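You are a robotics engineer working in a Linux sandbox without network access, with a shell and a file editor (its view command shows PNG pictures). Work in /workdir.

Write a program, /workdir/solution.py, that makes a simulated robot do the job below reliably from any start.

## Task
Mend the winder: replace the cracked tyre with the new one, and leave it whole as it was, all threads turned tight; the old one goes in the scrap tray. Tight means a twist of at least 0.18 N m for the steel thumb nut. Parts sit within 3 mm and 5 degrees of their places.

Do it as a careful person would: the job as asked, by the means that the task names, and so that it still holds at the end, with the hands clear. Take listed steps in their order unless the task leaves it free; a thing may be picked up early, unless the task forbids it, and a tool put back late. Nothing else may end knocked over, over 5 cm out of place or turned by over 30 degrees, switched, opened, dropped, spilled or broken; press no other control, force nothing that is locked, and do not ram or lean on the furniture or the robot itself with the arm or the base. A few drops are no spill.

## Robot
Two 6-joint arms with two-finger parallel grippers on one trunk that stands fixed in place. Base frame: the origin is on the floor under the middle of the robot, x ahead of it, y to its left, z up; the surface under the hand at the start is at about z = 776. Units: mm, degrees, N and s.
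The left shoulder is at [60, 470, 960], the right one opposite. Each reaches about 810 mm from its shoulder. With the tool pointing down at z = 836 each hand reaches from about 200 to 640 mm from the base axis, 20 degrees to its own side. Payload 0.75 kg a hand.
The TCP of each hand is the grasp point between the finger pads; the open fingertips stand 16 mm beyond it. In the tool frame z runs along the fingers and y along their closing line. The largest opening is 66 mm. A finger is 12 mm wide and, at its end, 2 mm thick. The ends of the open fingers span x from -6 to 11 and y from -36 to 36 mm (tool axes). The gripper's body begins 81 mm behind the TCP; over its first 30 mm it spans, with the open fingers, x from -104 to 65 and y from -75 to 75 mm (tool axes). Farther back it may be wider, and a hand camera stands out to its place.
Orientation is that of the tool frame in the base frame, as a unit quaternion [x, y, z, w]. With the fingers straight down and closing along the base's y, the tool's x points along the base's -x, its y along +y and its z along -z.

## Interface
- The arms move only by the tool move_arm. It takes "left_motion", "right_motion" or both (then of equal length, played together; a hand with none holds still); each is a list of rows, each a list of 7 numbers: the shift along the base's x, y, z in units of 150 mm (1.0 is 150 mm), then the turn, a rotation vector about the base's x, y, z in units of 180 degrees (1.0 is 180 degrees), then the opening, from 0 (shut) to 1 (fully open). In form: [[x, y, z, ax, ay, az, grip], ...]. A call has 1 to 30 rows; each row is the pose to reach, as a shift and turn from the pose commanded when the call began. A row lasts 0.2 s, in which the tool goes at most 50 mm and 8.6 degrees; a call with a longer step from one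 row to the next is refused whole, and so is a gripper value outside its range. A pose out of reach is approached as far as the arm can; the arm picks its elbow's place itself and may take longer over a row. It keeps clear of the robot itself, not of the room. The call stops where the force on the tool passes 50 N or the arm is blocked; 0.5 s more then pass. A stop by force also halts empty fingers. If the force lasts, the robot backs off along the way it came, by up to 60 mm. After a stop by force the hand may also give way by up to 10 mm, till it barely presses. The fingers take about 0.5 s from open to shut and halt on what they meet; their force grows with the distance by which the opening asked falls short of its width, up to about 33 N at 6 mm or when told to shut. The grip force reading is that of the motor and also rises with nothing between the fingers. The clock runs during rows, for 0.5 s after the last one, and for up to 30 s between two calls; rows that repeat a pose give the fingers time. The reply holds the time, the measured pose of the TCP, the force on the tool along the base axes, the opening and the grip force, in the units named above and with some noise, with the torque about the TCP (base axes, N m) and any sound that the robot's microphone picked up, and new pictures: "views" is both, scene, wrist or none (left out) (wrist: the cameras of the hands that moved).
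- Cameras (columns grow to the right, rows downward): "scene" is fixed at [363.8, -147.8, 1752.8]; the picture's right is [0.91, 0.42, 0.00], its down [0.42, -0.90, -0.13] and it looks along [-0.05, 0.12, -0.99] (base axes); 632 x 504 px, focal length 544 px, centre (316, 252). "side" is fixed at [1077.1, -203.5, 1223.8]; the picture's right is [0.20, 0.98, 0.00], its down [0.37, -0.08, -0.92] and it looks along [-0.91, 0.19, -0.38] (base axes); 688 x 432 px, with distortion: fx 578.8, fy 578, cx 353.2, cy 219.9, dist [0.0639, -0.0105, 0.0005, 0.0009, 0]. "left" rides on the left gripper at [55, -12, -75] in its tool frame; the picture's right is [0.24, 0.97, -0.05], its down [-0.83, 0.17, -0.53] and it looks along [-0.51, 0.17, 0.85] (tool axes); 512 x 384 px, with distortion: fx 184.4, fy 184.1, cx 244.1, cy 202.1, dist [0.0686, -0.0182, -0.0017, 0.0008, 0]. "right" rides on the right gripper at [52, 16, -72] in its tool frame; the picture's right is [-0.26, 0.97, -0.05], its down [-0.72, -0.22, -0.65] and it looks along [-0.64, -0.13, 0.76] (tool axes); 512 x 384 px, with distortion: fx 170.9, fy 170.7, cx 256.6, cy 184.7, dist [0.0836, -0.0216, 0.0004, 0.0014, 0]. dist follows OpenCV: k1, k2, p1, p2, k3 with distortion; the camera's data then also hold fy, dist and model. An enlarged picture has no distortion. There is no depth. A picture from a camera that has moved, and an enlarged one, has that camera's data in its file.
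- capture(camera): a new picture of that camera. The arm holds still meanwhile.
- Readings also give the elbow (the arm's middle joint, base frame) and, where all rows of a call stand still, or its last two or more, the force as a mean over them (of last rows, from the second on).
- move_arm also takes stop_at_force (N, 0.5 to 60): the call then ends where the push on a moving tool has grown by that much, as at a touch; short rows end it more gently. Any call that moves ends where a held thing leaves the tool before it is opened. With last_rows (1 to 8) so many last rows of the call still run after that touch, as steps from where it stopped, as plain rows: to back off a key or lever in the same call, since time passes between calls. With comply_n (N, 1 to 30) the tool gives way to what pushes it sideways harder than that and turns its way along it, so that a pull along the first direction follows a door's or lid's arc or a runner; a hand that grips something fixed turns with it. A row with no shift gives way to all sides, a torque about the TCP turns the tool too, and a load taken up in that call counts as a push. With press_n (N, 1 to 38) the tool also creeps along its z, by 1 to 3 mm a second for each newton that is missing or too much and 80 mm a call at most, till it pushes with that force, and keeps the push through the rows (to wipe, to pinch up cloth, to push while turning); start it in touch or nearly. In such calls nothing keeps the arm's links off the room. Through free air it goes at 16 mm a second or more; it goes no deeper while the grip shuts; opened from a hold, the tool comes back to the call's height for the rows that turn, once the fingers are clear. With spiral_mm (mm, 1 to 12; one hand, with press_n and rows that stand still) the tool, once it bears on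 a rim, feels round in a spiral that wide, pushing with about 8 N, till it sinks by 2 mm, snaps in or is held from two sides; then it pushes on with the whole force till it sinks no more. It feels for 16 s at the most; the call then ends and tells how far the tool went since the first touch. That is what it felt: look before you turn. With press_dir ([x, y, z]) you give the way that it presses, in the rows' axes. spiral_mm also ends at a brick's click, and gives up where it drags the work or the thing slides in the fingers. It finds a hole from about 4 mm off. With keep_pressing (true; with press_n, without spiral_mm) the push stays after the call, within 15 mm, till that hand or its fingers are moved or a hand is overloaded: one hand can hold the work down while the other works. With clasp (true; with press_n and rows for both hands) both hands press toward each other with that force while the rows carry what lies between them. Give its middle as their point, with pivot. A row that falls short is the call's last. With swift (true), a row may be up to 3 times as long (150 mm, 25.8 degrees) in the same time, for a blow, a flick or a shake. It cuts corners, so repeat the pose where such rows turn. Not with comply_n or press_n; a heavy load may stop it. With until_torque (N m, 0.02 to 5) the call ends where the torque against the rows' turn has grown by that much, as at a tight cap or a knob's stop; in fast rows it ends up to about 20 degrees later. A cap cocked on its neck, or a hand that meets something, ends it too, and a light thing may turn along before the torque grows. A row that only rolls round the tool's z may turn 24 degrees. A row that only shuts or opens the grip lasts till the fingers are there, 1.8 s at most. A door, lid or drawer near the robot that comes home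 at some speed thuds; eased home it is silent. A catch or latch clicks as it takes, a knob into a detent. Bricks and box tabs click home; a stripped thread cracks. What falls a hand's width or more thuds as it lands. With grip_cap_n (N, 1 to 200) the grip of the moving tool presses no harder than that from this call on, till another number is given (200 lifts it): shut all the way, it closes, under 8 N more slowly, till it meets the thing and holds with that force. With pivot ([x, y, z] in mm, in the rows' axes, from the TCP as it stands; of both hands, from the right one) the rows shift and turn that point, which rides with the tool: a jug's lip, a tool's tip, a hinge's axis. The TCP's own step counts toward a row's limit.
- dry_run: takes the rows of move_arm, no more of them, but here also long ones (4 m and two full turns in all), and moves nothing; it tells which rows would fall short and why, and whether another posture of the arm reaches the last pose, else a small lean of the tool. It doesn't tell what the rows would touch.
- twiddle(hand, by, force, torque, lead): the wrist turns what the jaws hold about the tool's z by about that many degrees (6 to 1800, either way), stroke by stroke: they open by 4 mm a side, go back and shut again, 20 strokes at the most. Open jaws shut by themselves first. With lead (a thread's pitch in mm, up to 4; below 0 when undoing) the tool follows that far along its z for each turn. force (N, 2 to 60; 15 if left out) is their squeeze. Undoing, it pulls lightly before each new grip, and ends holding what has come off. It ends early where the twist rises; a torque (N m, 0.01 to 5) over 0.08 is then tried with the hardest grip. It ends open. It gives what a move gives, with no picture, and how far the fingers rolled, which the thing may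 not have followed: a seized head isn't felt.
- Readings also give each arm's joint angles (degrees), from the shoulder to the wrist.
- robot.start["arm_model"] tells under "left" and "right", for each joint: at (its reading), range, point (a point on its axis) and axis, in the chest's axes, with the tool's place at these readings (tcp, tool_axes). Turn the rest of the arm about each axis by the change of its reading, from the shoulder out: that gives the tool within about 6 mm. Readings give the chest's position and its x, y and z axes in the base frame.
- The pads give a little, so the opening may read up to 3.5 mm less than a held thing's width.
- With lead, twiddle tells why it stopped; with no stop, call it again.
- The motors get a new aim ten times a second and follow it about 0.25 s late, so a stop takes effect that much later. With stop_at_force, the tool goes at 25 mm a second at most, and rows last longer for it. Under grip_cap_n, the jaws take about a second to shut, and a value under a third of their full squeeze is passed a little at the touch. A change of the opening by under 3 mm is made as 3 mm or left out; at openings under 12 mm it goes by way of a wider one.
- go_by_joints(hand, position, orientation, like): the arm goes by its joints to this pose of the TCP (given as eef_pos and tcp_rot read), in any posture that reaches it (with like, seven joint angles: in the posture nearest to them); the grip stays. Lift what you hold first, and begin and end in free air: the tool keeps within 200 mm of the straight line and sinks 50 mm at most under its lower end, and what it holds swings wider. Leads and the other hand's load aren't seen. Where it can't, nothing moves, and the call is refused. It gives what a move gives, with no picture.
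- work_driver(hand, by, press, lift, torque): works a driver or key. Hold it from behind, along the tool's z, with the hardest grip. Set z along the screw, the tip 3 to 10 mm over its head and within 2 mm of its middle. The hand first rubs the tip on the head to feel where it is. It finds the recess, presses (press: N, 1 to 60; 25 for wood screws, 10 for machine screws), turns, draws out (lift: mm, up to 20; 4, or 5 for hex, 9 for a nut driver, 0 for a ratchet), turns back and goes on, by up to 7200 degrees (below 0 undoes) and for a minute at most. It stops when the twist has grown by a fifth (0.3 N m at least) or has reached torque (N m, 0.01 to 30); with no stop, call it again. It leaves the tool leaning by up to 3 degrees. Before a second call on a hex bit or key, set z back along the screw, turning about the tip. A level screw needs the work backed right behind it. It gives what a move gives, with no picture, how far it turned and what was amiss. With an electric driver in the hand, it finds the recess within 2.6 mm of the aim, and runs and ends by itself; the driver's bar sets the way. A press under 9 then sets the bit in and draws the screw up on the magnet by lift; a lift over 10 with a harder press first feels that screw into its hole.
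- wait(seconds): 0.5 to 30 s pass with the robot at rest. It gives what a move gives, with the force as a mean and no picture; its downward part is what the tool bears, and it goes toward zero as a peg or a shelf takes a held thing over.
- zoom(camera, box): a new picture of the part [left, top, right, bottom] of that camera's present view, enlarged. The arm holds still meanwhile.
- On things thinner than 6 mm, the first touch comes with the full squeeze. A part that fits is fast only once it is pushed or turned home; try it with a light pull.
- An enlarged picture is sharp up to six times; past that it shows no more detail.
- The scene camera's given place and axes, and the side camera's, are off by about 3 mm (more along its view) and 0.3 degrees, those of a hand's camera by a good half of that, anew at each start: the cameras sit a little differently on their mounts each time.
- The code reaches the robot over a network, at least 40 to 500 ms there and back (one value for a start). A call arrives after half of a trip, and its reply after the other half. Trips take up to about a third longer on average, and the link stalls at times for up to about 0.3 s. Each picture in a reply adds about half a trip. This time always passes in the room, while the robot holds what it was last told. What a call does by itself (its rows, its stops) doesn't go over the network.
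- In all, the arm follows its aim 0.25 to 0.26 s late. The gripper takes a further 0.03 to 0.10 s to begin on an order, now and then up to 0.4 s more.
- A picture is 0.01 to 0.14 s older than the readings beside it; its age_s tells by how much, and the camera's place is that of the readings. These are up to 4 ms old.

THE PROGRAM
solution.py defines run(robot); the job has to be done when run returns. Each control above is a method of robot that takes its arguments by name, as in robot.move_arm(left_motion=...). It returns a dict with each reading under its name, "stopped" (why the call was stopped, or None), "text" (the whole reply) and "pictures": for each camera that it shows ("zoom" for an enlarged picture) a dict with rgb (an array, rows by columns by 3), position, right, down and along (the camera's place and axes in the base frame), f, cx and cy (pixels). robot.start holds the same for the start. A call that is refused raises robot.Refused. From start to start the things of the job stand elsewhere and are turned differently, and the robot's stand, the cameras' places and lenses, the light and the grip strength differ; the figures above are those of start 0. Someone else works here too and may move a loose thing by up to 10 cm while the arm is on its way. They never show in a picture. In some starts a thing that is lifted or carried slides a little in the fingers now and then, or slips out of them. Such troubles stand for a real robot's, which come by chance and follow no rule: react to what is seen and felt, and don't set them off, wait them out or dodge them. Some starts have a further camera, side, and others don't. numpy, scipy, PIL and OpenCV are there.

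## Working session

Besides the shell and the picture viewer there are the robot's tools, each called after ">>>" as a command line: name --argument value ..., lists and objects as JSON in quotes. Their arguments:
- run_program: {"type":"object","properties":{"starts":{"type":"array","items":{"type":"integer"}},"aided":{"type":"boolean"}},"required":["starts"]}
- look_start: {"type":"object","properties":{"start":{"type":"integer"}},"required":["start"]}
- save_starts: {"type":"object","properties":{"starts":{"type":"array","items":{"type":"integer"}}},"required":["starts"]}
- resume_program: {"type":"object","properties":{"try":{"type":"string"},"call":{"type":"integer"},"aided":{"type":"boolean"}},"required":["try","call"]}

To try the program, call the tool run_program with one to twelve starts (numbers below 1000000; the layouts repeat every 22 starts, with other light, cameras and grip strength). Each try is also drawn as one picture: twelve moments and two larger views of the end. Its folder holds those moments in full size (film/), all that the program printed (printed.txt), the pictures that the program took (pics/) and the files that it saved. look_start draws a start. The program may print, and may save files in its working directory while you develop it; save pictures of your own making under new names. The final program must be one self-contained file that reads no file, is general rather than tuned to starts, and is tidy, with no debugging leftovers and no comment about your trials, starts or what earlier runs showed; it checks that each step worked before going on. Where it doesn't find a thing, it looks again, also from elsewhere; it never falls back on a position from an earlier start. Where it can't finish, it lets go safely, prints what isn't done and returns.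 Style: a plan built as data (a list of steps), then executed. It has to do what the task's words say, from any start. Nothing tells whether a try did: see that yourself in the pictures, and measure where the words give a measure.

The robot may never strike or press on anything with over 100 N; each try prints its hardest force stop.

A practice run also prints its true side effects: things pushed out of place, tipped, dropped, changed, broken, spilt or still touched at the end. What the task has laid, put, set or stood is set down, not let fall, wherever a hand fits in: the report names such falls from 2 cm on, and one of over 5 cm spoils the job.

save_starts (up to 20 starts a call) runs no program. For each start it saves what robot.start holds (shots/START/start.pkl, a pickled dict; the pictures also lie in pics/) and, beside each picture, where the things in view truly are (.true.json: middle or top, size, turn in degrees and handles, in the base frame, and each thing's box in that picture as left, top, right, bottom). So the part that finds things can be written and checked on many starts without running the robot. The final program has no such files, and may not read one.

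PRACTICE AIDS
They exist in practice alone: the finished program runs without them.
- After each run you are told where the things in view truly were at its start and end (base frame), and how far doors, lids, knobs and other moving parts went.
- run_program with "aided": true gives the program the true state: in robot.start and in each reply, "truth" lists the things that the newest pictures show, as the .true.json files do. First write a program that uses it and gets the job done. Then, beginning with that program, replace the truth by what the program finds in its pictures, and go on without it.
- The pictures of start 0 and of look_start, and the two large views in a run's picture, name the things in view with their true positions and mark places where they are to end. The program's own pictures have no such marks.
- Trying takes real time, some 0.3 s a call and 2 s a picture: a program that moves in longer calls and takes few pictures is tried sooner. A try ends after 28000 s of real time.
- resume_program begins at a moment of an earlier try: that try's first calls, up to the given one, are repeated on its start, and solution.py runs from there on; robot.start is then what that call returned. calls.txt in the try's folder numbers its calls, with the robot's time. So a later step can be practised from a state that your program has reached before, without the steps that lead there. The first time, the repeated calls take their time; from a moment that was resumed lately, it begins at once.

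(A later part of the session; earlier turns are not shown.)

```bash
cd /workdir && ls && ls src dev runs && wc -l src/*.py dev/*.py && cat src/00_head.py src/10_geom.py
```

```text
dev
m.png
mont.py
pics
runs
shots
show.py
solution.py
src
start0
dev:
an1.py
an2.py
an3.py
an4.py
an5.py
an6.py
bundle.py
cal.pkl
e1.py
e2.py
f1.py
kin.py
m1.py
m2.py
rec.py
tri.py
util.py
x.py
xc.py

runs:
003_start0
004_start0
005_start0
005_start10
005_start12
006_start12
007_start1
008_start3
009_start0
010_start0

src:
00_head.py
10_geom.py
20_fit.py
25_shapes.py
30_chain.py
35_arm.py
   22 src/00_head.py
   54 src/10_geom.py
  264 src/20_fit.py
   42 src/25_shapes.py
   47 src/30_chain.py
  182 src/35_arm.py
   12 dev/an1.py
   13 dev/an2.py
   26 dev/an3.py
   16 dev/an4.py
   30 dev/an5.py
   13 dev/an6.py
   29 dev/bundle.py
   20 dev/e1.py
   25 dev/e2.py
   26 dev/f1.py
   38 dev/kin.py
   31 dev/m1.py
   11 dev/m2.py
   23 dev/rec.py
   18 dev/tri.py
   26 dev/util.py
   21 dev/x.py
   10 dev/xc.py
  999 total
"""Mend the bobbin winder."""
import itertools
from collections import namedtuple

import cv2
import numpy as np
from numpy.linalg import inv, norm
from scipy import ndimage
from scipy.spatial import ConvexHull
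from scipy.spatial.transform import Rotation

UP = np.array([0.0, 0.0, 1.0])
OPPONENT = np.array([[1 / 3, 1, 1], [1 / 3, 0, -1], [1 / 3, -1, 0]], np.float32)
EDGE_SLOPE = 0.02
Fit = namedtuple("Fit", "pose support shares count")
SPOOL = (-82.4, 21.1)
ANY, BLUE, RED, WARM, BLACK = (0, 0, 0), (0, 1, 0), (0, 0, -1), (0, -1, 0), (1, 0, 0)
NARROW = (5, 4, 3, 2, 2, 1.5)
WIDE = (14, 11, 9, 7) + NARROW
FINGERTIP = 16.0
WIDE_OPEN = 66.0
DOWN = np.diag([-1.0, 1.0, -1.0])


# ---------------------------------------------------------------- poses

def turn(axis, degrees):
    return cv2.Rodrigues(np.asarray(axis, float) * np.radians(degrees))[0]


def rotvec(R):
    """The rotation vector of a matrix, in degrees."""
    return Rotation.from_matrix(R).as_rotvec(degrees=True)


def pose(position=(0, 0, 0), R=None):
    T = np.eye(4)
    T[:3, 3] = position
    if R is not None:
        T[:3, :3] = R
    return T


def apply(T, points):
    return np.asarray(points, float) @ T[:3, :3].T + T[:3, 3]


def unit(v):
    v = np.asarray(v, float)
    return v / np.maximum(norm(v, axis=-1, keepdims=True), 1e-9)


def wrap(degrees):
    return (degrees + 180.0) % 360.0 - 180.0


def heading(v):
    return np.degrees(np.arctan2(v[1], v[0]))


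def swing(a, b):
    """The shortest rotation that takes direction a to direction b."""
    return turn(unit(np.cross(a, b)), angle(a, b))


def angle(a, b):
    return np.degrees(np.arctan2(norm(np.cross(a, b)), np.dot(a, b)))


def difference(goal, now):
    """The shift and turn from one pose to another."""
    return np.r_[goal[:3, 3] - now[:3, 3], rotvec(goal[:3, :3] @ now[:3, :3].T)]


def displaced(T, change):
    return pose(T[:3, 3] + change[:3], turn(change[3:], 1) @ T[:3, :3])
```

```bash
cd /workdir && cat src/20_fit.py src/25_shapes.py
```

```text
# ---------------------------------------------------------------- pictures and outline fitting

class View:
    """A picture with its camera, and the bodies (solid, pose) that screen part of it."""

    def __init__(self, picture, screens=()):
        self.rgb = np.asarray(picture["rgb"])
        self.size = np.array(self.rgb.shape[1::-1])
        self.eye = np.array(picture["position"], float)
        axes = np.array([picture["right"], picture["down"], picture["along"]], float).T
        self.R = Rotation.from_matrix(axes).as_matrix()
        self.f = np.array([picture["f"], picture.get("fy", picture["f"])], float)
        self.centre = np.array([picture["cx"], picture["cy"]], float) - 0.5
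        self.dist = np.array(picture.get("dist", np.zeros(5)), float)
        self.screens = list(screens)
        self.smooth = cv2.GaussianBlur(self.rgb.astype(np.float32), (0, 0), 0.8)

    def project(self, points):
        c = (np.asarray(points, float) - self.eye) @ self.R
        depth = np.maximum(c[..., 2], 1e-3)
        x, y = c[..., 0] / depth, c[..., 1] / depth
        k1, k2, p1, p2, k3 = self.dist
        r2 = np.minimum(x * x + y * y, 3.0)
        gain = 1 + r2 * (k1 + r2 * (k2 + r2 * k3))
        bend = 2 * np.clip(p1 * y + p2 * x, -0.1, 0.1)
        uv = np.stack([x * (gain + bend) + p2 * r2, y * (gain + bend) + p1 * r2], -1)
        return uv * self.f + self.centre

    def inside(self, uv, margin=3):
        return np.all((uv > margin) & (uv < self.size - 1 - margin), axis=-1)

    def pixels_per_mm(self, point):
        return self.f[0] / max((point - self.eye) @ self.R[:, 2], 1.0)

    def sample(self, uv):
        uv = np.clip(uv, -1e4, 1e4).astype(np.float32)
        return cv2.remap(self.smooth, uv[..., 0], uv[..., 1], cv2.INTER_LINEAR,
                         borderMode=cv2.BORDER_REPLICATE)


def log_colour(rgb):
    """Brightness, warmth and redness on a log scale, where light and colour cast only add a constant."""
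    return np.log(np.asarray(rgb, np.float32) + 20) @ OPPONENT


class Solid:
    """A convex body, perhaps with a bore.

    Its edges are rows of point, tangent and two face normals. Its contrast, where known, is
    the change of log colour on leaving it across its outline.
    """
    bore = 0.0
    rounding = 0.0
    creases = False
    contrast = ANY

    def flanks(self, eye):
        return np.zeros((0, 3)), np.zeros((0, 3))

    def outline(self, eye):
        """Points and tangents of the edges that show from the eye."""
        point, tangent, a, b = np.moveaxis(self.edges, 1, 0)
        sight = unit(eye - point)
        facing_a, facing_b = (a * sight).sum(1) > 0, (b * sight).sum(1) > 0
        rim = facing_a != facing_b
        out = unit(np.cross(tangent, sight))
        flip = np.where((out * (a + b)).sum(1) < 0, -1.0, 1.0)[:, None]
        out, tangent = out * flip, tangent * flip
        point = point + self.rounding * (np.where(rim[:, None], out, unit(a + b)) - a - b)
        keep = rim | (facing_a & facing_b & self.creases)
        flank, along = self.flanks(eye)
        return np.vstack([point[keep], flank]), np.vstack([tangent[keep], along])

    def hides(self, points, eye):
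        way = eye - points
        room = self.offsets - 0.15 - 0.45 * self.rounding - points @ self.normals.T
        rate = way @ self.normals.T
        at = room / np.where(np.abs(rate) < 1e-9, 1e-9, rate)
        enter = np.where(rate <= -1e-9, at, 0).max(1).clip(0)
        leave = np.where(rate > -1e-9, at, 1).min(1).clip(max=1)
        hit = enter < leave
        if self.bore:
            ends = [norm((points + t[:, None] * way)[:, :2] - self.at, axis=1) for t in (enter, leave)]
            hit &= np.maximum(*ends) > self.bore + 0.15 + 0.45 * self.rounding
        return hit


class Drum(Solid):
    """An upright cylinder or ring."""

    def __init__(self, radius, foot, top, at=(0, 0), bore=0.0, rounding=0.0, creases=False, contrast=ANY):
        self.radius, self.foot, self.top, self.at = radius, foot, top, np.array(at, float)
        self.bore, self.rounding, self.creases, self.contrast = bore, rounding, creases, contrast
        edges = []
        for r, side in [(radius, 1)] + [(bore, -1)] * (bore > 0):
            out = circle(int(12 + 3 * r))
            for z, face in ((top, UP), (foot, -UP)):
                edges.append(np.stack([out * r + [*at, z], np.cross(UP, out), out * side, out * 0 + face], 1))
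        self.edges = np.vstack(edges)
        out = circle(40)
        self.normals = np.vstack([out, UP, -UP])
        self.offsets = np.r_[radius + out[:, :2] @ self.at, top, -foot]

    def flanks(self, eye):
        towards = eye[:2] - self.at
        if norm(towards) < 1.2 * self.radius:
            return super().flanks(eye)
        spread = np.degrees(np.arccos(self.radius / norm(towards)))
        heights = np.arange(self.foot + self.rounding + 1, self.top - self.rounding, 2.5)
        points = [turn(UP, heading(towards) + s * spread)[:, 0] * self.radius + [*self.at, z]
                  for s in (-1, 1) for z in heights]
        return np.reshape(points, (-1, 3)), np.repeat([-UP, UP], len(heights), axis=0)


class Block(Solid):
    def __init__(self, low, high, rounding=0.0, pitch=3.0, contrast=ANY):
        self.rounding, self.contrast = rounding, contrast
        self.low, self.high = np.array(low, float), np.array(high, float)
        axes, edges = np.eye(3), []
        for i, s, t in itertools.product(range(3), (-1, 1), (-1, 1)):
            j, k = (i + 1) % 3, (i + 2) % 3
            for along in np.arange(low[i] + rounding + 1, high[i] - rounding - 0.5, pitch):
                point = np.where(s * axes[j] + t * axes[k] > 0, self.high, self.low)
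                point[i] = along
                edges.append([point, axes[i], s * axes[j], t * axes[k]])
        self.edges = np.array(edges)
        self.normals = np.vstack([axes, -axes])
        self.offsets = np.r_[self.high, -self.low]


class Hull(Solid):
    """A body that only hides things."""

    def __init__(self, corners):
        planes = ConvexHull(corners).equations
        self.normals, self.offsets = planes[:, :3], -planes[:, 3]


class Taper(Hull):
    """The body between two polygons, of which the first is its free end."""

    def __init__(self, end, root, contrast):
        end, root = np.array(end, float), np.array(root, float)
        super().__init__(np.vstack([end, root]))
        self.contrast = contrast
        sides = unit(np.cross(np.roll(root, -1, 0) - root, root - end))
        sides *= np.sign(((root - root.mean(0)) * sides).sum(1))[:, None]
        cap = unit(end.mean(0) - root.mean(0))
        lines = [(end[i], root[i], sides[i - 1], sides[i]) for i in range(len(end))]
        lines += [(end[i - 1], end[i], sides[i - 1], cap) for i in range(len(end))]
        self.edges = np.array([[p + d * unit(q - p), unit(q - p), a, b]
                               for p, q, a, b in lines for d in np.arange(0.8, norm(q - p) - 0.5, 0.8)])


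def circle(count):
    a = np.arange(count) * 2 * np.pi / count
    return np.stack([np.cos(a), np.sin(a), 0 * a], 1)


def visible_outline(view, solids, T):
    """The outline points of a body at pose T that the view shows: points, tangents, solid numbers."""
    eye = apply(inv(T), view.eye)
    parts = [solid.outline(eye) for solid in solids]
    points, tangents = (np.vstack([part[i] for part in parts]) for i in (0, 1))
    owner = np.concatenate([np.full(len(part[0]), i) for i, part in enumerate(parts)])
    keep = view.inside(view.project(apply(T, points)))
    for solid in solids:
        keep &= ~solid.hides(points, eye)
    for solid, where in view.screens:
        keep &= ~solid.hides(apply(inv(where) @ T, points), apply(inv(where), view.eye))
    return points[keep], tangents[keep], owner[keep]


def in_picture(view, T, points, tangents):
    """Pixels of outline points, and the outline's outward normals there."""
    uv = view.project(apply(T, points))
    along = unit(view.project(apply(T, points + 0.2 * tangents)) - uv)
    return uv, along[:, ::-1] * [-1, 1]


def edge_offsets(view, uv, normals, contrasts, reach):
    """For each outline pixel the way along its normal to the likeliest edge, and that edge's weight."""
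    steps = np.arange(-int(2 * reach) - 3, int(2 * reach) + 4)
    line = uv[:, None] + steps[None, :, None] * normals[:, None]
    beside = (normals[:, ::-1] * [1, -1])[:, None]
    profile = sum(view.sample(line + k * beside) for k in (-1.2, 0, 1.2)) / 3
    level = ndimage.maximum_filter1d(profile, 9, axis=1) + ndimage.minimum_filter1d(profile, 9, axis=1) + 40
    change = (profile[:, 2:] - profile[:, :-2]) / level[:, 1:-1] @ OPPONENT
    slope = np.where(contrasts.any(1)[:, None], np.einsum("psk,pk->ps", change, contrasts).clip(0),
                     norm(change, axis=2))
    before, here, after = slope[:, :-2], slope[:, 1:-1], slope[:, 2:]
    steps = steps[2:-2]
    weight = here ** 2 / (here ** 2 + EDGE_SLOPE ** 2) * ((here >= before) & (here > after))
    best = np.argmax(weight * here ** 0.3 * np.exp(-0.5 * (steps / reach) ** 2), axis=1)
    pick = np.arange(len(uv)), best
    bulge = np.maximum(2 * here[pick] - before[pick] - after[pick], 1e-6)
    return steps[best] + np.clip((after[pick] - before[pick]) / (2 * bulge), -0.5, 0.5), weight[pick]


def likely_shifts(view, solids, T, radius, count):
    """Poses, shifted across the view by up to the radius, where the outline lies best on edges."""
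    points, tangents, _ = visible_outline(view, solids, T)
    if len(points) < 12:
        return [T]
    every = max(1, len(points) // 300)
    uv, normals = in_picture(view, T, points[::every], tangents[::every])
    scale = view.pixels_per_mm(apply(T, points.mean(0)))
    step = max(1.0, radius * scale / 22)
    colour = cv2.GaussianBlur(log_colour(view.smooth), (0, 0), 0.4 * step)
    gx, gy = (cv2.Sobel(colour, cv2.CV_32F, *order, scale=1 / 8) for order in ((1, 0), (0, 1)))
    xx, xy, yy = (gx * gx).sum(2), (gx * gy).sum(2), (gy * gy).sum(2)
    total = xx + yy + EDGE_SLOPE ** 2
    fields = cv2.GaussianBlur(np.dstack([(xx - yy) / total, 2 * xy / total]), (0, 0), 0.7 * step + 0.5)
    span = np.arange(-radius * scale, radius * scale + 0.1, step)
    shifts = np.stack(np.meshgrid(span, span), -1)
    spots = (uv[:, None] + shifts.reshape(1, -1, 2)).astype(np.float32)
    found = cv2.remap(fields, spots[..., 0], spots[..., 1], cv2.INTER_LINEAR)
    wanted = np.stack([normals[:, 0] ** 2 - normals[:, 1] ** 2, 2 * normals[:, 0] * normals[:, 1]], 1)
    score = np.einsum("psk,pk->s", found, wanted).reshape(shifts.shape[:2])
    peaks = score == ndimage.maximum_filter(score, 5)
    best = shifts[peaks][np.argsort(-score[peaks])[:count]]
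    return [pose(view.R[:, :2] @ shift / scale) @ T for shift in best]


def refine(view, solids, T, freedom, reaches):
    """Move a body's pose until its outline lies on the picture's edges.

    freedom holds the spreads that the pose is allowed: three shifts in mm along the body's
    axes, three turns in degrees about them, and its size in percent.
    """
    freedom, moved = np.maximum(freedom, 1e-4), np.zeros(7)
    contrasts = np.array([solid.contrast for solid in solids], float)

    def changed(d):
        return T @ pose(d[:3], turn(d[3:6], 1) * (1 + d[6] / 100))

    for reach in reaches:
        points, tangents, owner = visible_outline(view, solids, T)
        if len(points) < 12:
            return Fit(T, 0.0, np.zeros(len(solids)), 0)
        uv, normals = in_picture(view, T, points, tangents)
        offset, weight = edge_offsets(view, uv, normals, contrasts[owner], reach)
        J = np.stack([((view.project(apply(changed(0.01 * e), points)) - uv) * normals).sum(1) / 0.01
                      for e in np.eye(7)], 1)
        d = np.zeros(7)
        for spread in (1.0, 0.6, 0.4, 0.4):
            w = weight / (1 + ((offset - J @ d) / (spread * reach)) ** 2) ** 2 / reach ** 2
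            d = np.linalg.solve((J.T * w) @ J + np.diag(freedom ** -2.0),
                                (J.T * w) @ offset - moved / freedom ** 2)
        T, moved = changed(d), moved + d
    good = weight * np.exp(-0.5 * ((offset - J @ d) / 1.2) ** 2)
    shares = np.bincount(owner, good, len(solids)) / np.maximum(np.bincount(owner, None, len(solids)), 8)
    return Fit(T, good.mean(), shares, len(points))


def fit(view, solids, T, freedom, search=0.0, tries=3):
    """The best fit of a body to a view, from a guess that may be off by the search radius."""
    fits = [refine(view, solids, T, freedom, NARROW)]
    if search:
        fits += [refine(view, solids, guess, freedom, reaches)
                 for guess in likely_shifts(view, solids, T, search, tries) for reaches in (NARROW, WIDE)]
    return max(fits, key=lambda f: f.support)


# ---------------------------------------------------------------- shapes
# Nominal sizes in mm; the common size factor is measured. The winder's frame stands on the table
# under the spindle, with x towards the motor. A part's frame is in the middle of its underside.

def winder_body():
    return [Block((-102.4, -47.8, 0), (79.4, 47.8, 16.4), rounding=3.6, contrast=BLUE),
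            Block((22.8, -30.8, 5), (74.6, 30.8, 33), rounding=8, pitch=6),
            Block((53.6, -9.45, 33), (64.9, 9.45, 34.7), rounding=0.3, pitch=1.5, contrast=RED),
            Drum(3.85, 33, 45.7, (27.85, 0), creases=True),
            Drum(13.4, 51.1, 54.6, SPOOL),
            Drum(12.2, 19.9, 51.1, SPOOL, creases=True),
            Drum(13.4, 16.4, 19.9, SPOOL),
            Drum(7.6, 30.7, 31.7, (-78.6, -27))]


def tyre_shape(z=0.0):
    return [Drum(23.05, z, z + 10.6, bore=14, rounding=2.0)]


def disc_shape(z=0.0):
    return [Drum(18, z, z + 8.8, bore=3.5, rounding=0.3)]


def nut_shape(z=0.0):
    return [Drum(12.5, z + 2.1, z + 13.2, rounding=2.6)]


def finger_shape(opening):
    sections = [(18, 6, 4), (-30, 17, 23), (-60, 22, 32), (-85, 22, 32)]
    return [Hull([(x * half, side * (opening / 2 + y), z)
                  for z, half, thickness in sections for x in (-1, 1) for y in (-2, thickness)])
            for side in (-1, 1)]


def fingertip_shape(opening):
    def section(side, back, front, inner, outer, z):
        return [(x, side * (opening / 2 + y), z)
                for x, y in ((back, inner), (front, inner), (front, outer), (back, outer))]
    return [Taper(section(side, -1.3, 8.55, 0.1, 1.9, FINGERTIP), section(side, -10.2, 14.0, 2.45, 12.7, -10), BLACK)
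            for side in (-1, 1)]
```

```bash
cd /workdir && cat src/30_chain.py src/35_arm.py
```

```text
# ---------------------------------------------------------------- arms

class Chain:
    """An arm's kinematics, in the frame of its readings. Angles are in degrees."""
    JOINTS = [0, 1, 3, 4, 5, 6]
    WEIGHTS = np.array([1, 1, 1, 5, 5, 5.0])

    def __init__(self, start, side):
        model = start["arm_model"][side]
        chest = pose(start["chest position"], np.array(start["chest axes"], float).T)
        self.at = np.array(model["at"], float)[self.JOINTS]
        self.range = np.array(model["range"], float)[self.JOINTS]
        self.points = apply(chest, np.array(model["point"])[self.JOINTS])
        self.axes = unit(np.array(model["axis"], float)[self.JOINTS] @ chest[:3, :3].T)
        tool_axes = Rotation.from_matrix(np.array(model["tool_axes"], float).T).as_matrix()
        self.tool = chest @ pose(model["tcp"], tool_axes)
        self.shoulder = self.points[1]
        self.stretch = norm(self.points[2] - self.shoulder) + norm(self.points[4] - self.points[2])
        self.hand = norm(self.tool[:3, 3] - self.points[4])

    def forward(self, q):
        """The tool's pose and its Jacobian."""
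        T, axes, points = np.eye(4), [], []
        for axis, point, degrees in zip(self.axes, self.points, q - self.at):
            axes.append(T[:3, :3] @ axis)
            points.append(apply(T, point))
            R = turn(axis, degrees)
            T = T @ pose(point - R @ point, R)
        T = T @ self.tool
        return T, np.vstack([np.radians(np.cross(axes, T[:3, 3] - points)).T, np.transpose(axes)])

    def inverse(self, T, q):
        q = np.array(q, float)
        for _ in range(40):
            now, J = self.forward(q)
            error = difference(T, now) * self.WEIGHTS
            if norm(error) < 0.005:
                break
            J = J * self.WEIGHTS[:, None]
            step = np.linalg.solve(J.T @ J + 1e-3 * np.eye(6), J.T @ error)
            q += step * min(1.0, 15 / np.abs(step).max())
        return q

    def spare_reach(self, T):
        return self.stretch - norm(apply(T, (0, 0, -self.hand)) - self.shoulder)


class Arm:
    """One arm. Its public poses are true poses: the readings with their measured error taken out."""
    SAG = np.array([0, -1.45, -0.4, 0, 0.05, 0])
    PLAY = np.array([0.15, 1.25, 0.22, 0.14, 0.12, 0.22])
    ROW_UNITS = np.array([150, 150, 150, 180, 180, 180.0])

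    def __init__(self, robot, side):
        self.robot, self.side = robot, side
        self.chain = Chain(robot.start, side)
        self.reply = robot.start
        self.aim = self.read
        self.opening = WIDE_OPEN
        self.sag = self.SAG.copy()
        self.error = np.zeros(6)
        picture = robot.start["pictures"][side]
        axes = np.array([picture[name] for name in ("right", "down", "along")]).T
        self.mount = inv(self.read) @ pose(picture["position"], axes)

    def reading(self, name):
        return np.array(self.reply[f"{self.side}_{name}"], float)

    @property
    def read(self):
        return pose(self.reading("eef_pos"), Rotation.from_quat(self.reading("tcp_rot")).as_matrix())

    @property
    def joints(self):
        return self.chain.inverse(self.read, self.reading("joint angles")[Chain.JOINTS])

    @property
    def width(self):
        return float(self.reading("grip_width"))

    @property
    def tool(self):
        return displaced(self.read, self.error_at(self.read))

    def bearing(self, point):
        return heading(point[:2] - self.chain.shoulder[:2])

    def error_at(self, T):
        """The readings' error swings round with the arm's first joint."""
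        return (self.error.reshape(2, 3) @ turn(UP, self.bearing(T[:3, 3])).T).ravel()

    def learn(self, true_pose):
        swung = turn(UP, self.bearing(true_pose[:3, 3]))
        self.error = (difference(true_pose, self.read).reshape(2, 3) @ swung).ravel()

    def as_read(self, T):
        return displaced(T, -self.error_at(T))

    def upright(self, point, roll=0.0):
        """The tool pointing down; at roll 0 its camera is on the side of the shoulder."""
        return pose(point, turn(UP, self.bearing(point) + roll) @ DOWN)

    def look(self, at=None, radius=None):
        """A view in the tool's frame; given a point and a radius there, enlarged on that."""
        if at is None:
            picture = self.robot.capture(camera=self.side)["pictures"][self.side]
        else:
            picture = enlarged(self.robot, self.side, self.mounted(self.robot.start["pictures"][self.side]),
                               at, radius)
        return self.mounted(picture)

    def mounted(self, picture):
        place = dict(zip(("right", "down", "along", "position"), self.mount[:3].T))
        return View({**picture, **place}, [(finger, np.eye(4)) for finger in finger_shape(self.width)])

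    def send(self, changes, **options):
        """Run rows that are changes of the present aim. False if the robot stopped them early."""
        rows = [[*map(float, change / self.ROW_UNITS), self.opening / WIDE_OPEN] for change in changes]
        self.reply = self.robot.move_arm(**{f"{self.side}_motion": rows}, **options)
        self.aim = self.read if self.reply["stopped"] else displaced(self.aim, changes[-1])
        return not self.reply["stopped"]

    def play(self, aims, **options):
        return all(self.send([difference(aim, self.aim) for aim in aims[first:first + 16]], **options)
                   for first in range(0, len(aims), 16))

    def jump(self, command):
        """In free air, command these joint angles outright. The robot's aim is then known exactly."""
        aim = self.chain.forward(command)[0]
        self.reply = self.robot.go_by_joints(
            hand=self.side, position=aim[:3, 3].tolist(), like=np.insert(command, 2, 0).tolist(),
            orientation=Rotation.from_matrix(aim[:3, :3]).as_quat().tolist())
        self.aim = aim

    def anchor(self):
        self.jump(self.joints + self.SAG)

    def calibrate_camera(self):
        """Correct the camera's place on the hand by where it sees the fingertips."""
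        tips = fit(self.look((3, 0, 8), 45), fingertip_shape(self.width), np.eye(4),
                   (2, 2, 2.5, 0.12, 0.12, 0.12, 0), search=5, tries=1)
        if tips.support > 0.6:
            self.mount = inv(tips.pose) @ self.mount
        return tips

    def command_for(self, before, after, lag):
        """The joint command that takes the joints from before to after, through their friction."""
        move = after - before
        lag = np.where(move > 0.04, np.maximum(lag, self.sag + self.PLAY), lag)
        lag = np.where(move < -0.04, np.minimum(lag, self.sag - self.PLAY), lag)
        return after + lag

    def note_sag(self, before):
        after = self.joints
        moved = after - before
        middle = self.chain.inverse(self.aim, after) - after - np.sign(moved) * self.PLAY
        self.sag = np.where(np.abs(moved) > [0.15, 0.5, 0.15, 0.15, 0.15, 0.15], (middle + self.sag) / 2, self.sag)

    def travel(self, *goals, step=25.0, **options):
        """Go along straight lines through the goals."""
        here, q = self.read, self.joints
        self.sag = self.SAG.copy()
        before, lag, aims = q, self.sag, []
        for goal in map(self.as_read, goals):
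            way = difference(goal, here)
            count = int(max(norm(way[:3]) / step, norm(way[3:]) / 7.0)) + 1
            for i in range(count):
                before, q = q, self.chain.inverse(displaced(here, way * (i + 1) / count), q)
                command = self.command_for(before, q, lag)
                lag = command - q
                aims.append(self.chain.forward(command)[0])
            here = goal
        done = self.play(in_short_steps(self.aim, aims), **options)
        self.note_sag(self.joints - (q - before))
        return done

    def nudge(self, change):
        """A small move in free air. The stiff shoulder joint rests if the others can do it."""
        q = self.joints
        J = self.chain.forward(q)[1]
        weights = np.array([1, 1, 1, 0.5, 0.5, 0.5])
        without = np.insert(np.linalg.lstsq(np.delete(J, 1, 1) * weights[:, None], change * weights)[0], 1, 0)
        if norm((J @ without - change)[3:]) < 0.9 and norm(change[:3]) < 20:
            after = q + without
        else:
            after = self.chain.inverse(displaced(self.read, change), q)
        self.jump(self.command_for(q, after, self.sag))
        self.note_sag(q)
        stuck = (np.abs(after - q) > 0.04) & (np.abs(self.joints - q) < 0.3 * np.abs(after - q))
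        self.sag += stuck * np.clip(0.5 * (after - q), -0.3, 0.3)

    def settle(self, goal, across=0.8, height=1.5, tries=8):
        for _ in range(tries):
            miss = difference(goal, self.tool)
            if norm(miss[:2]) < across and abs(miss[2]) < height and norm(miss[3:]) < 1.3:
                return True
            self.nudge(miss)
        return False

    def roll(self, degrees, rise=0.0, step=22.0, **options):
        """Turn about the tool's axis, clockwise from above if positive."""
        way = np.r_[rise * UP, degrees * self.aim[:3, 2]]
        count = int(abs(degrees) / step) + 1
        return self.send([way * (i + 1) / count for i in range(count)], **options)

    def set_grip(self, opening, force=200):
        self.opening = float(np.clip(opening, 0, WIDE_OPEN))
        self.play([self.aim] * 2, grip_cap_n=force)


def in_short_steps(start, aims):
    """The same poses, with more between them where a step is too long for one row."""
    steps = []
    for aim in aims:
        way = difference(aim, start)
        count = int(max(norm(way[:3]) / 48, norm(way[3:]) / 8.3)) + 1
        steps += [displaced(start, way * (i + 1) / count) for i in range(count)]
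        start = aim
    return steps


def enlarged(robot, camera, view, point, radius):
    """A new picture of the part of a camera's view round a point."""
    half = np.clip(radius * view.pixels_per_mm(point), view.size[1] / 12, view.size[1] / 2.4)
    half = half * view.size / view.size[1]
    middle = np.clip(view.project(point), half, view.size - half)
    return robot.zoom(camera=camera, box=[int(v) for v in (*(middle - half), *(middle + half))])["pictures"]["zoom"]
```

```bash
cd /workdir && cat dev/rec.py dev/util.py dev/bundle.py dev/xc.py dev/x.py mont.py; ls runs/010_start0 runs/010_start0/pics | head -80
```

```text
# ---- dev recorder ----
import pickle as _pk, traceback as _tb
class _Rec:
    def __init__(s,robot):
        s._r=robot; s.start=robot.start; s.Refused=robot.Refused; s.log=[('start',{},s._pack(robot.start))]
    def _pack(s,r):
        if not isinstance(r,dict): return r
        r=dict(r)
        r['pictures']={c:{**p,'rgb':cv2.imencode('.png',p['rgb'])[1]} for c,p in (r.get('pictures') or {}).items()}
        return r
    def __getattr__(s,n):
        f=getattr(s._r,n)
        def g(**k):
            r=f(**k); s.log.append((n,k,s._pack(r))); return r
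        return g
_run=run
def run(robot):
    global REC
    REC=rec=_Rec(robot)
    try: _run(rec)
    except Exception: print(_tb.format_exc())
    finally: _pk.dump(rec.log,open('log.pkl','wb'))
import pickle,glob,json,sys,time
for f in sorted(glob.glob('/workdir/src/*.py')): exec(compile(open(f).read(),f,'exec'))
np.set_printoptions(precision=2,suppress=True,linewidth=200)
def load(run,st='*'):
    d=glob.glob(f'/workdir/runs/{int(run):03d}_start{st}')[0]
    L=pickle.load(open(d+'/log.pkl','rb'))
    for n,k,r in L:
        if isinstance(r,dict):
            for p in r.get('pictures',{}).values(): p['rgb']=cv2.imdecode(p['rgb'],1)
    return L
def tool(r,S): return pose(r[S+'_eef_pos'],Rotation.from_quat(r[S+'_tcp_rot']).as_matrix())
def draw(view,items,k=2,text='',crop=None):
    im=cv2.resize(np.ascontiguousarray(view.rgb[:,:,::-1]),None,fx=k,fy=k,interpolation=cv2.INTER_CUBIC)
    for (solids,T),col in zip(items,[(0,255,0),(255,0,255),(0,255,255),(0,0,255)]):
        p,t,o=visible_outline(view,solids,T)
        for u in (view.project(apply(T,p))+.5)*k-.5: cv2.circle(im,(int(u[0]*8),int(u[1]*8)),6,col,-1,cv2.LINE_AA,3)
    if crop is not None: im=np.ascontiguousarray(im[int(crop[1]*k):int(crop[3]*k),int(crop[0]*k):int(crop[2]*k)])
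    cv2.putText(im,text,(5,22),0,.7,(0,255,255),2)
    return im
def sheet(ims,cols=3,w=640,out='/workdir/m.png',ratio=.75):
    h=int(w*ratio);o=[]
    for im in ims:
        k=min(w/im.shape[1],h/im.shape[0]);im=cv2.resize(im,None,fx=k,fy=k,interpolation=cv2.INTER_AREA)
        c=np.zeros((h,w,3),np.uint8);c[:im.shape[0],:im.shape[1]]=im[:h,:w];o.append(c)
    while len(o)%cols:o.append(o[0]*0)
    cv2.imwrite(out,np.vstack([np.hstack(o[j:j+cols]) for j in range(0,len(o),cols)]))
from scipy.spatial import cKDTree
def bundle(D,free,items,iters=6,reach=(4,3,2,2,1.5,1.5),prior=1.0):
    """items: list of [view, modelfn, pose, freedom]"""
    D=dict(D);D0=dict(D)
    for it in range(iters):
        n=len(free);H=np.eye(n)/prior**2;g=np.array([D0[k]-D[k] for k in free])/prior**2;sup=[];cache={}
        for item in items:
            v,fn,T,fr=item
            if fn not in cache: cache[fn]=(fn(D),[fn({**D,k:D[k]+.02}) for k in free])
            M,Ms=cache[fn];rc=reach[min(it,len(reach)-1)]
            f=refine(v,M,T,fr,(rc,rc));T=item[2]=f.pose;sup.append(f.support)
            p,t,o=visible_outline(v,M,T)
            if len(p)<12: continue
            uv,nn=in_picture(v,T,p,t);off,w=edge_offsets(v,uv,nn,np.array([x.contrast for x in M],float)[o],rc)
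            eye=apply(inv(T),v.eye);Jd=np.zeros((len(p),n))
            for j,M2 in enumerate(Ms):
                for si,(s1,s2) in enumerate(zip(M,M2)):
                    m=o==si
                    if not m.any() or (s1.edges.shape==s2.edges.shape and s1.rounding==s2.rounding and np.allclose(s1.edges,s2.edges,atol=1e-9,rtol=0)):continue
                    p2=s2.outline(eye)[0];d,i=cKDTree(p2).query(p[m])
                    Jd[m,j]=np.where(d<.1,((v.project(apply(T,p2[i]))-uv[m])*nn[m]).sum(1)/.02,0)
            Jp=np.stack([((v.project(apply(T@pose(.01*e[:3],turn(.01*e[3:],1)),p))-uv)*nn).sum(1)/.01 for e in np.eye(6)],1)
            w=w/(1+(off/(.7*rc))**2)**2
            A=(Jp.T*w)@Jp+np.diag(np.maximum(fr[:6],1e-4)**-2.);B=(Jp.T*w)@Jd
            H+=(Jd.T*w)@Jd-B.T@np.linalg.solve(A,B);g+=(Jd.T*w)@off-B.T@np.linalg.solve(A,(Jp.T*w)@off)
        d=np.linalg.solve(H,g)
        for k,x in zip(free,d):D[k]=round(float(D[k]+np.clip(1.3*x,-1,1)),2)
    print('support',np.round(sup,2));print(D)
    return D
np.set_printoptions(precision=1,suppress=True,linewidth=250)
BODY=winder_body();FULL=BODY+tyre_shape(37.5)+disc_shape(48.3)+nut_shape(57.1)
W=pose([406,-57,776],turn(UP,-40))
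def P(a,s=''):
    print(s,'t',a.reply['clock'],'tcp',a.tool[:3,3]-W[:3,3],'tilt',np.degrees(a.tool[:2,2]),'roll',a.joints[5].round(),'F',a.reading('ft_force'),'Tz',a.reading('torque')[2],'w',a.width,a.reading('finger_force'),a.reply['stopped'] or '',{k:v for k,v in a.reply.items() if not k.startswith(('left','right','chest','truth','pict','text','clock','stopped'))} or '')
def sight(a,M,search=8):
    f=fit(a.look(),M,inv(a.tool)@W,[20,20,20,10,10,10,0],search=search)
    e=a.error.copy();a.learn(W@inv(f.pose));print('  sight',round(f.support,2),a.error-e)
def nutz(a,z):
    T=inv(a.tool)@W@pose((0,0,z));f=fit(a.look(T[:3,3],40),nut_shape(),T,[.3,.3,5,0,0,0,0],search=3);print('  nut',apply(inv(W)@a.tool,f.pose[:3,3]),round(f.support,2));return apply(inv(W)@a.tool,f.pose[:3,3])[2]
def run(robot):
    l=Arm(robot,'left');l.anchor();l.travel(pose([330,376,1020],DOWN))
    a=Arm(robot,'right');a.anchor();t=a.calibrate_camera()
    side=View(robot.start['pictures']['side']);c=W[:3,3];a.opening=36
    snap=lambda p=c+[0,0,55]:enlarged(robot,'side',side,p,45)
    a.travel(a.upright(c+[0,0,115],0));sight(a,FULL,25)
    a.travel(a.upright(c+[0,0,100],-150));sight(a,FULL)
    a.settle(a.upright(c+[0,0,95],-150))
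    a.travel(a.upright(c+[0,0,78],-150),step=5);z=57
    for k in range(16):
        a.settle(a.upright(c+[0,0,z+19.5],-150))
        a.set_grip(0,20);a.roll(-300,.67);z+=.67
        if z>61:
            sight(a,BODY);z=nutz(a,z);P(a,f'stroke {k}');z0=a.tool[2,3];aim=a.aim;qc=a.chain.inverse(aim,a.joints)
            for d in(.5,1.0):
                a.play([a.chain.forward(qc+[0,0,-d,0,d,0])[0]]);P(a,'   pull')
            sight(a,BODY);z2=nutz(a,z+a.tool[2,3]-z0);snap()
            if z2>z+1.2:break
            a.play([aim])
        a.set_grip(36);a.roll(300)
    a.travel(a.upright(c+[0,0,110],150),step=5);P(a,'up');snap();a.look();a.look((0,0,30),45)
import sys,cv2,numpy as np
# usage: mont.py out cols w files...
out,cols,w=sys.argv[1],int(sys.argv[2]),int(sys.argv[3]);fs=sys.argv[4:]
h=w*3//4;ims=[]
for f in fs:
    im=cv2.imread(f);k=min(w/im.shape[1],h/im.shape[0]);im=cv2.resize(im,None,fx=k,fy=k,interpolation=cv2.INTER_AREA if k<1 else cv2.INTER_CUBIC)
    c=np.zeros((h,w,3),np.uint8);c[:im.shape[0],:im.shape[1]]=im[:h,:w]
    cv2.putText(c,f.split('/')[-1][:-4][:40],(3,14),0,.45,(0,255,255),1);ims.append(c)
while len(ims)%cols: ims.append(np.zeros_like(ims[0]))
cv2.imwrite(out,np.vstack([np.hstack(ims[j:j+cols]) for j in range(0,len(ims),cols)]))
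runs/010_start0:
calls.txt
film
film.png
log.pkl
pics
printed.txt
solution.py

runs/010_start0/pics:
000_left.json
000_left.png
000_right.json
000_right.png
000_scene.json
000_scene.png
000_side.json
000_side.png
004_zoom.json
004_zoom.png
007_right.json
007_right.png
011_right.json
011_right.png
052_right.json
052_right.png
053_zoom.json
053_zoom.png
057_right.json
057_right.png
058_zoom.json
058_zoom.png
059_zoom.json
059_zoom.png
069_right.json
069_right.png
070_zoom.json
070_zoom.png
073_right.json
073_right.png
074_zoom.json
074_zoom.png
075_zoom.json
075_zoom.png
084_right.json
084_right.png
085_zoom.json
085_zoom.png
089_right.json
089_right.png
090_zoom.json
090_zoom.png
091_zoom.json
091_zoom.png
099_right.json
099_right.png
100_zoom.json
100_zoom.png
104_right.json
104_right.png
105_zoom.json
105_zoom.png
106_zoom.json
106_zoom.png
108_zoom.json
108_zoom.png
109_right.json
109_right.png
110_zoom.json
110_zoom.png
```

```bash
cd /workdir && P=runs/010_start0/pics; python3 mont.py m.png 3 640 $P/000_scene.png $P/000_side.png $P/106_zoom.png $P/108_zoom.png $P/109_right.png $P/110_zoom.png; cat runs/010_start0/printed.txt | tail -30
```

```text
  sight 0.83 [-1.8 -0.5  0.2 -0.3 -0.3 -0.2]
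  sight 0.81 [0.3 0.1 0.  0.5 0.3 1. ]
  nut [-0.1 -0.  61.4] 0.91
stroke 5 t 80.9 tcp [ 0.3 -0.3 79.4] tilt [-0.2  0.1] roll -150.0 F [-7.9 -8.4 -0.5] Tz -0.08 w 23.1 19.9  
   pull t 83.2 tcp [-0.5 -1.  80. ] tilt [-0.4 -0.1] roll -150.0 F [-5.5 -7.4 -2.1] Tz -0.07 w 23.1 19.2  
   pull t 84.2 tcp [-0.5 -1.1 80.1] tilt [-0.5 -0.1] roll -151.0 F [-14.2 -16.7  -5.2] Tz -0.05 w 23.1 19.7  
  sight 0.8 [ 1.2 -0.  -0.2 -0.2  0.1  0. ]
  nut [-0.1  0.1 61.4] 0.88
  sight 0.8 [-0.  -0.1  0.1  0.2 -0.1  0.5]
  nut [-0.1  0.  62.1] 0.92
stroke 6 t 98.8 tcp [ 0.1 -0.3 80.7] tilt [-0.4 -0.3] roll -149.0 F [-3.8 -4.8  1. ] Tz -0.04 w 23.1 18.5  
   pull t 100.8 tcp [-0.3 -1.  80.9] tilt [-0.5 -0.5] roll -149.0 F [-15.1 -17.2  -9.8] Tz -0.1 w 23.1 18.3  
   pull t 101.8 tcp [-0.8 -1.5 81.2] tilt [-0.9 -0.6] roll -149.0 F [-16.2 -18.9 -10.6] Tz -0.07 w 23.4 19.4  
  sight 0.8 [ 1.5  0.2 -0.  -0.1  0.1 -0. ]
  nut [-0.   0.1 62.2] 0.88
  sight 0.81 [ 0.1  0.1 -0.1  0.1 -0.   0.6]
  nut [-0.  -0.  62.9] 0.9
stroke 7 t 115.6 tcp [-0.3 -0.5 80.9] tilt [0.1 0.1] roll -148.0 F [ 7.   6.1 -0.4] Tz -0.08 w 23.1 18.9  
   pull t 117.7 tcp [-1.1 -1.3 81.3] tilt [-0.1 -0.2] roll -149.0 F [-6.5 -7.7 -8.5] Tz -0.12 w 23.1 18.9  
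   pull t 118.6 tcp [-1.6 -1.8 83.3] tilt [-0.3 -0.6] roll -149.0 F [-10.7 -12.3 -14.8] Tz -0.1 w 23.4 19.6  
  sight 0.8 [ 1.8 -0.1 -0.1  0.1 -0.   0.3]
  nut [-0.  0. 63.] 0.87
  sight 0.8 [-0.1  0.4  0.2 -0.1  0.   0.4]
  nut [-0.6  0.  63.9] 0.88
stroke 8 t 132.3 tcp [-0.3  0.  83.8] tilt [-0.1 -0.6] roll -147.0 F [-1.7 -2.1 -1.7] Tz -0.05 w 23.1 19.0  
   pull t 134.3 tcp [-0.3  0.  83.8] tilt [-0.1 -0.6] roll -148.0 F [-5.5 -7.3 -2.9] Tz -0.08 w 23.1 19.4  
   pull t 135.3 tcp [-0.2  0.3 85.1] tilt [-0.1 -0.6] roll -148.0 F [-7.4 -9.2 -5.4] Tz -0.02 w 23.1 19.1  
  sight 0.79 [-0.2 -0.   0.1  0.   0.1 -0.6]
  nut [-0.6  0.2 65.4] 0.88
up t 138.6 tcp [ -0.8   0.8 105.5] tilt [-0.2 -0.3] roll -148.0 F [ 0.2  1.9 -7.5] Tz -0.02 w 23.1 18.6  
```

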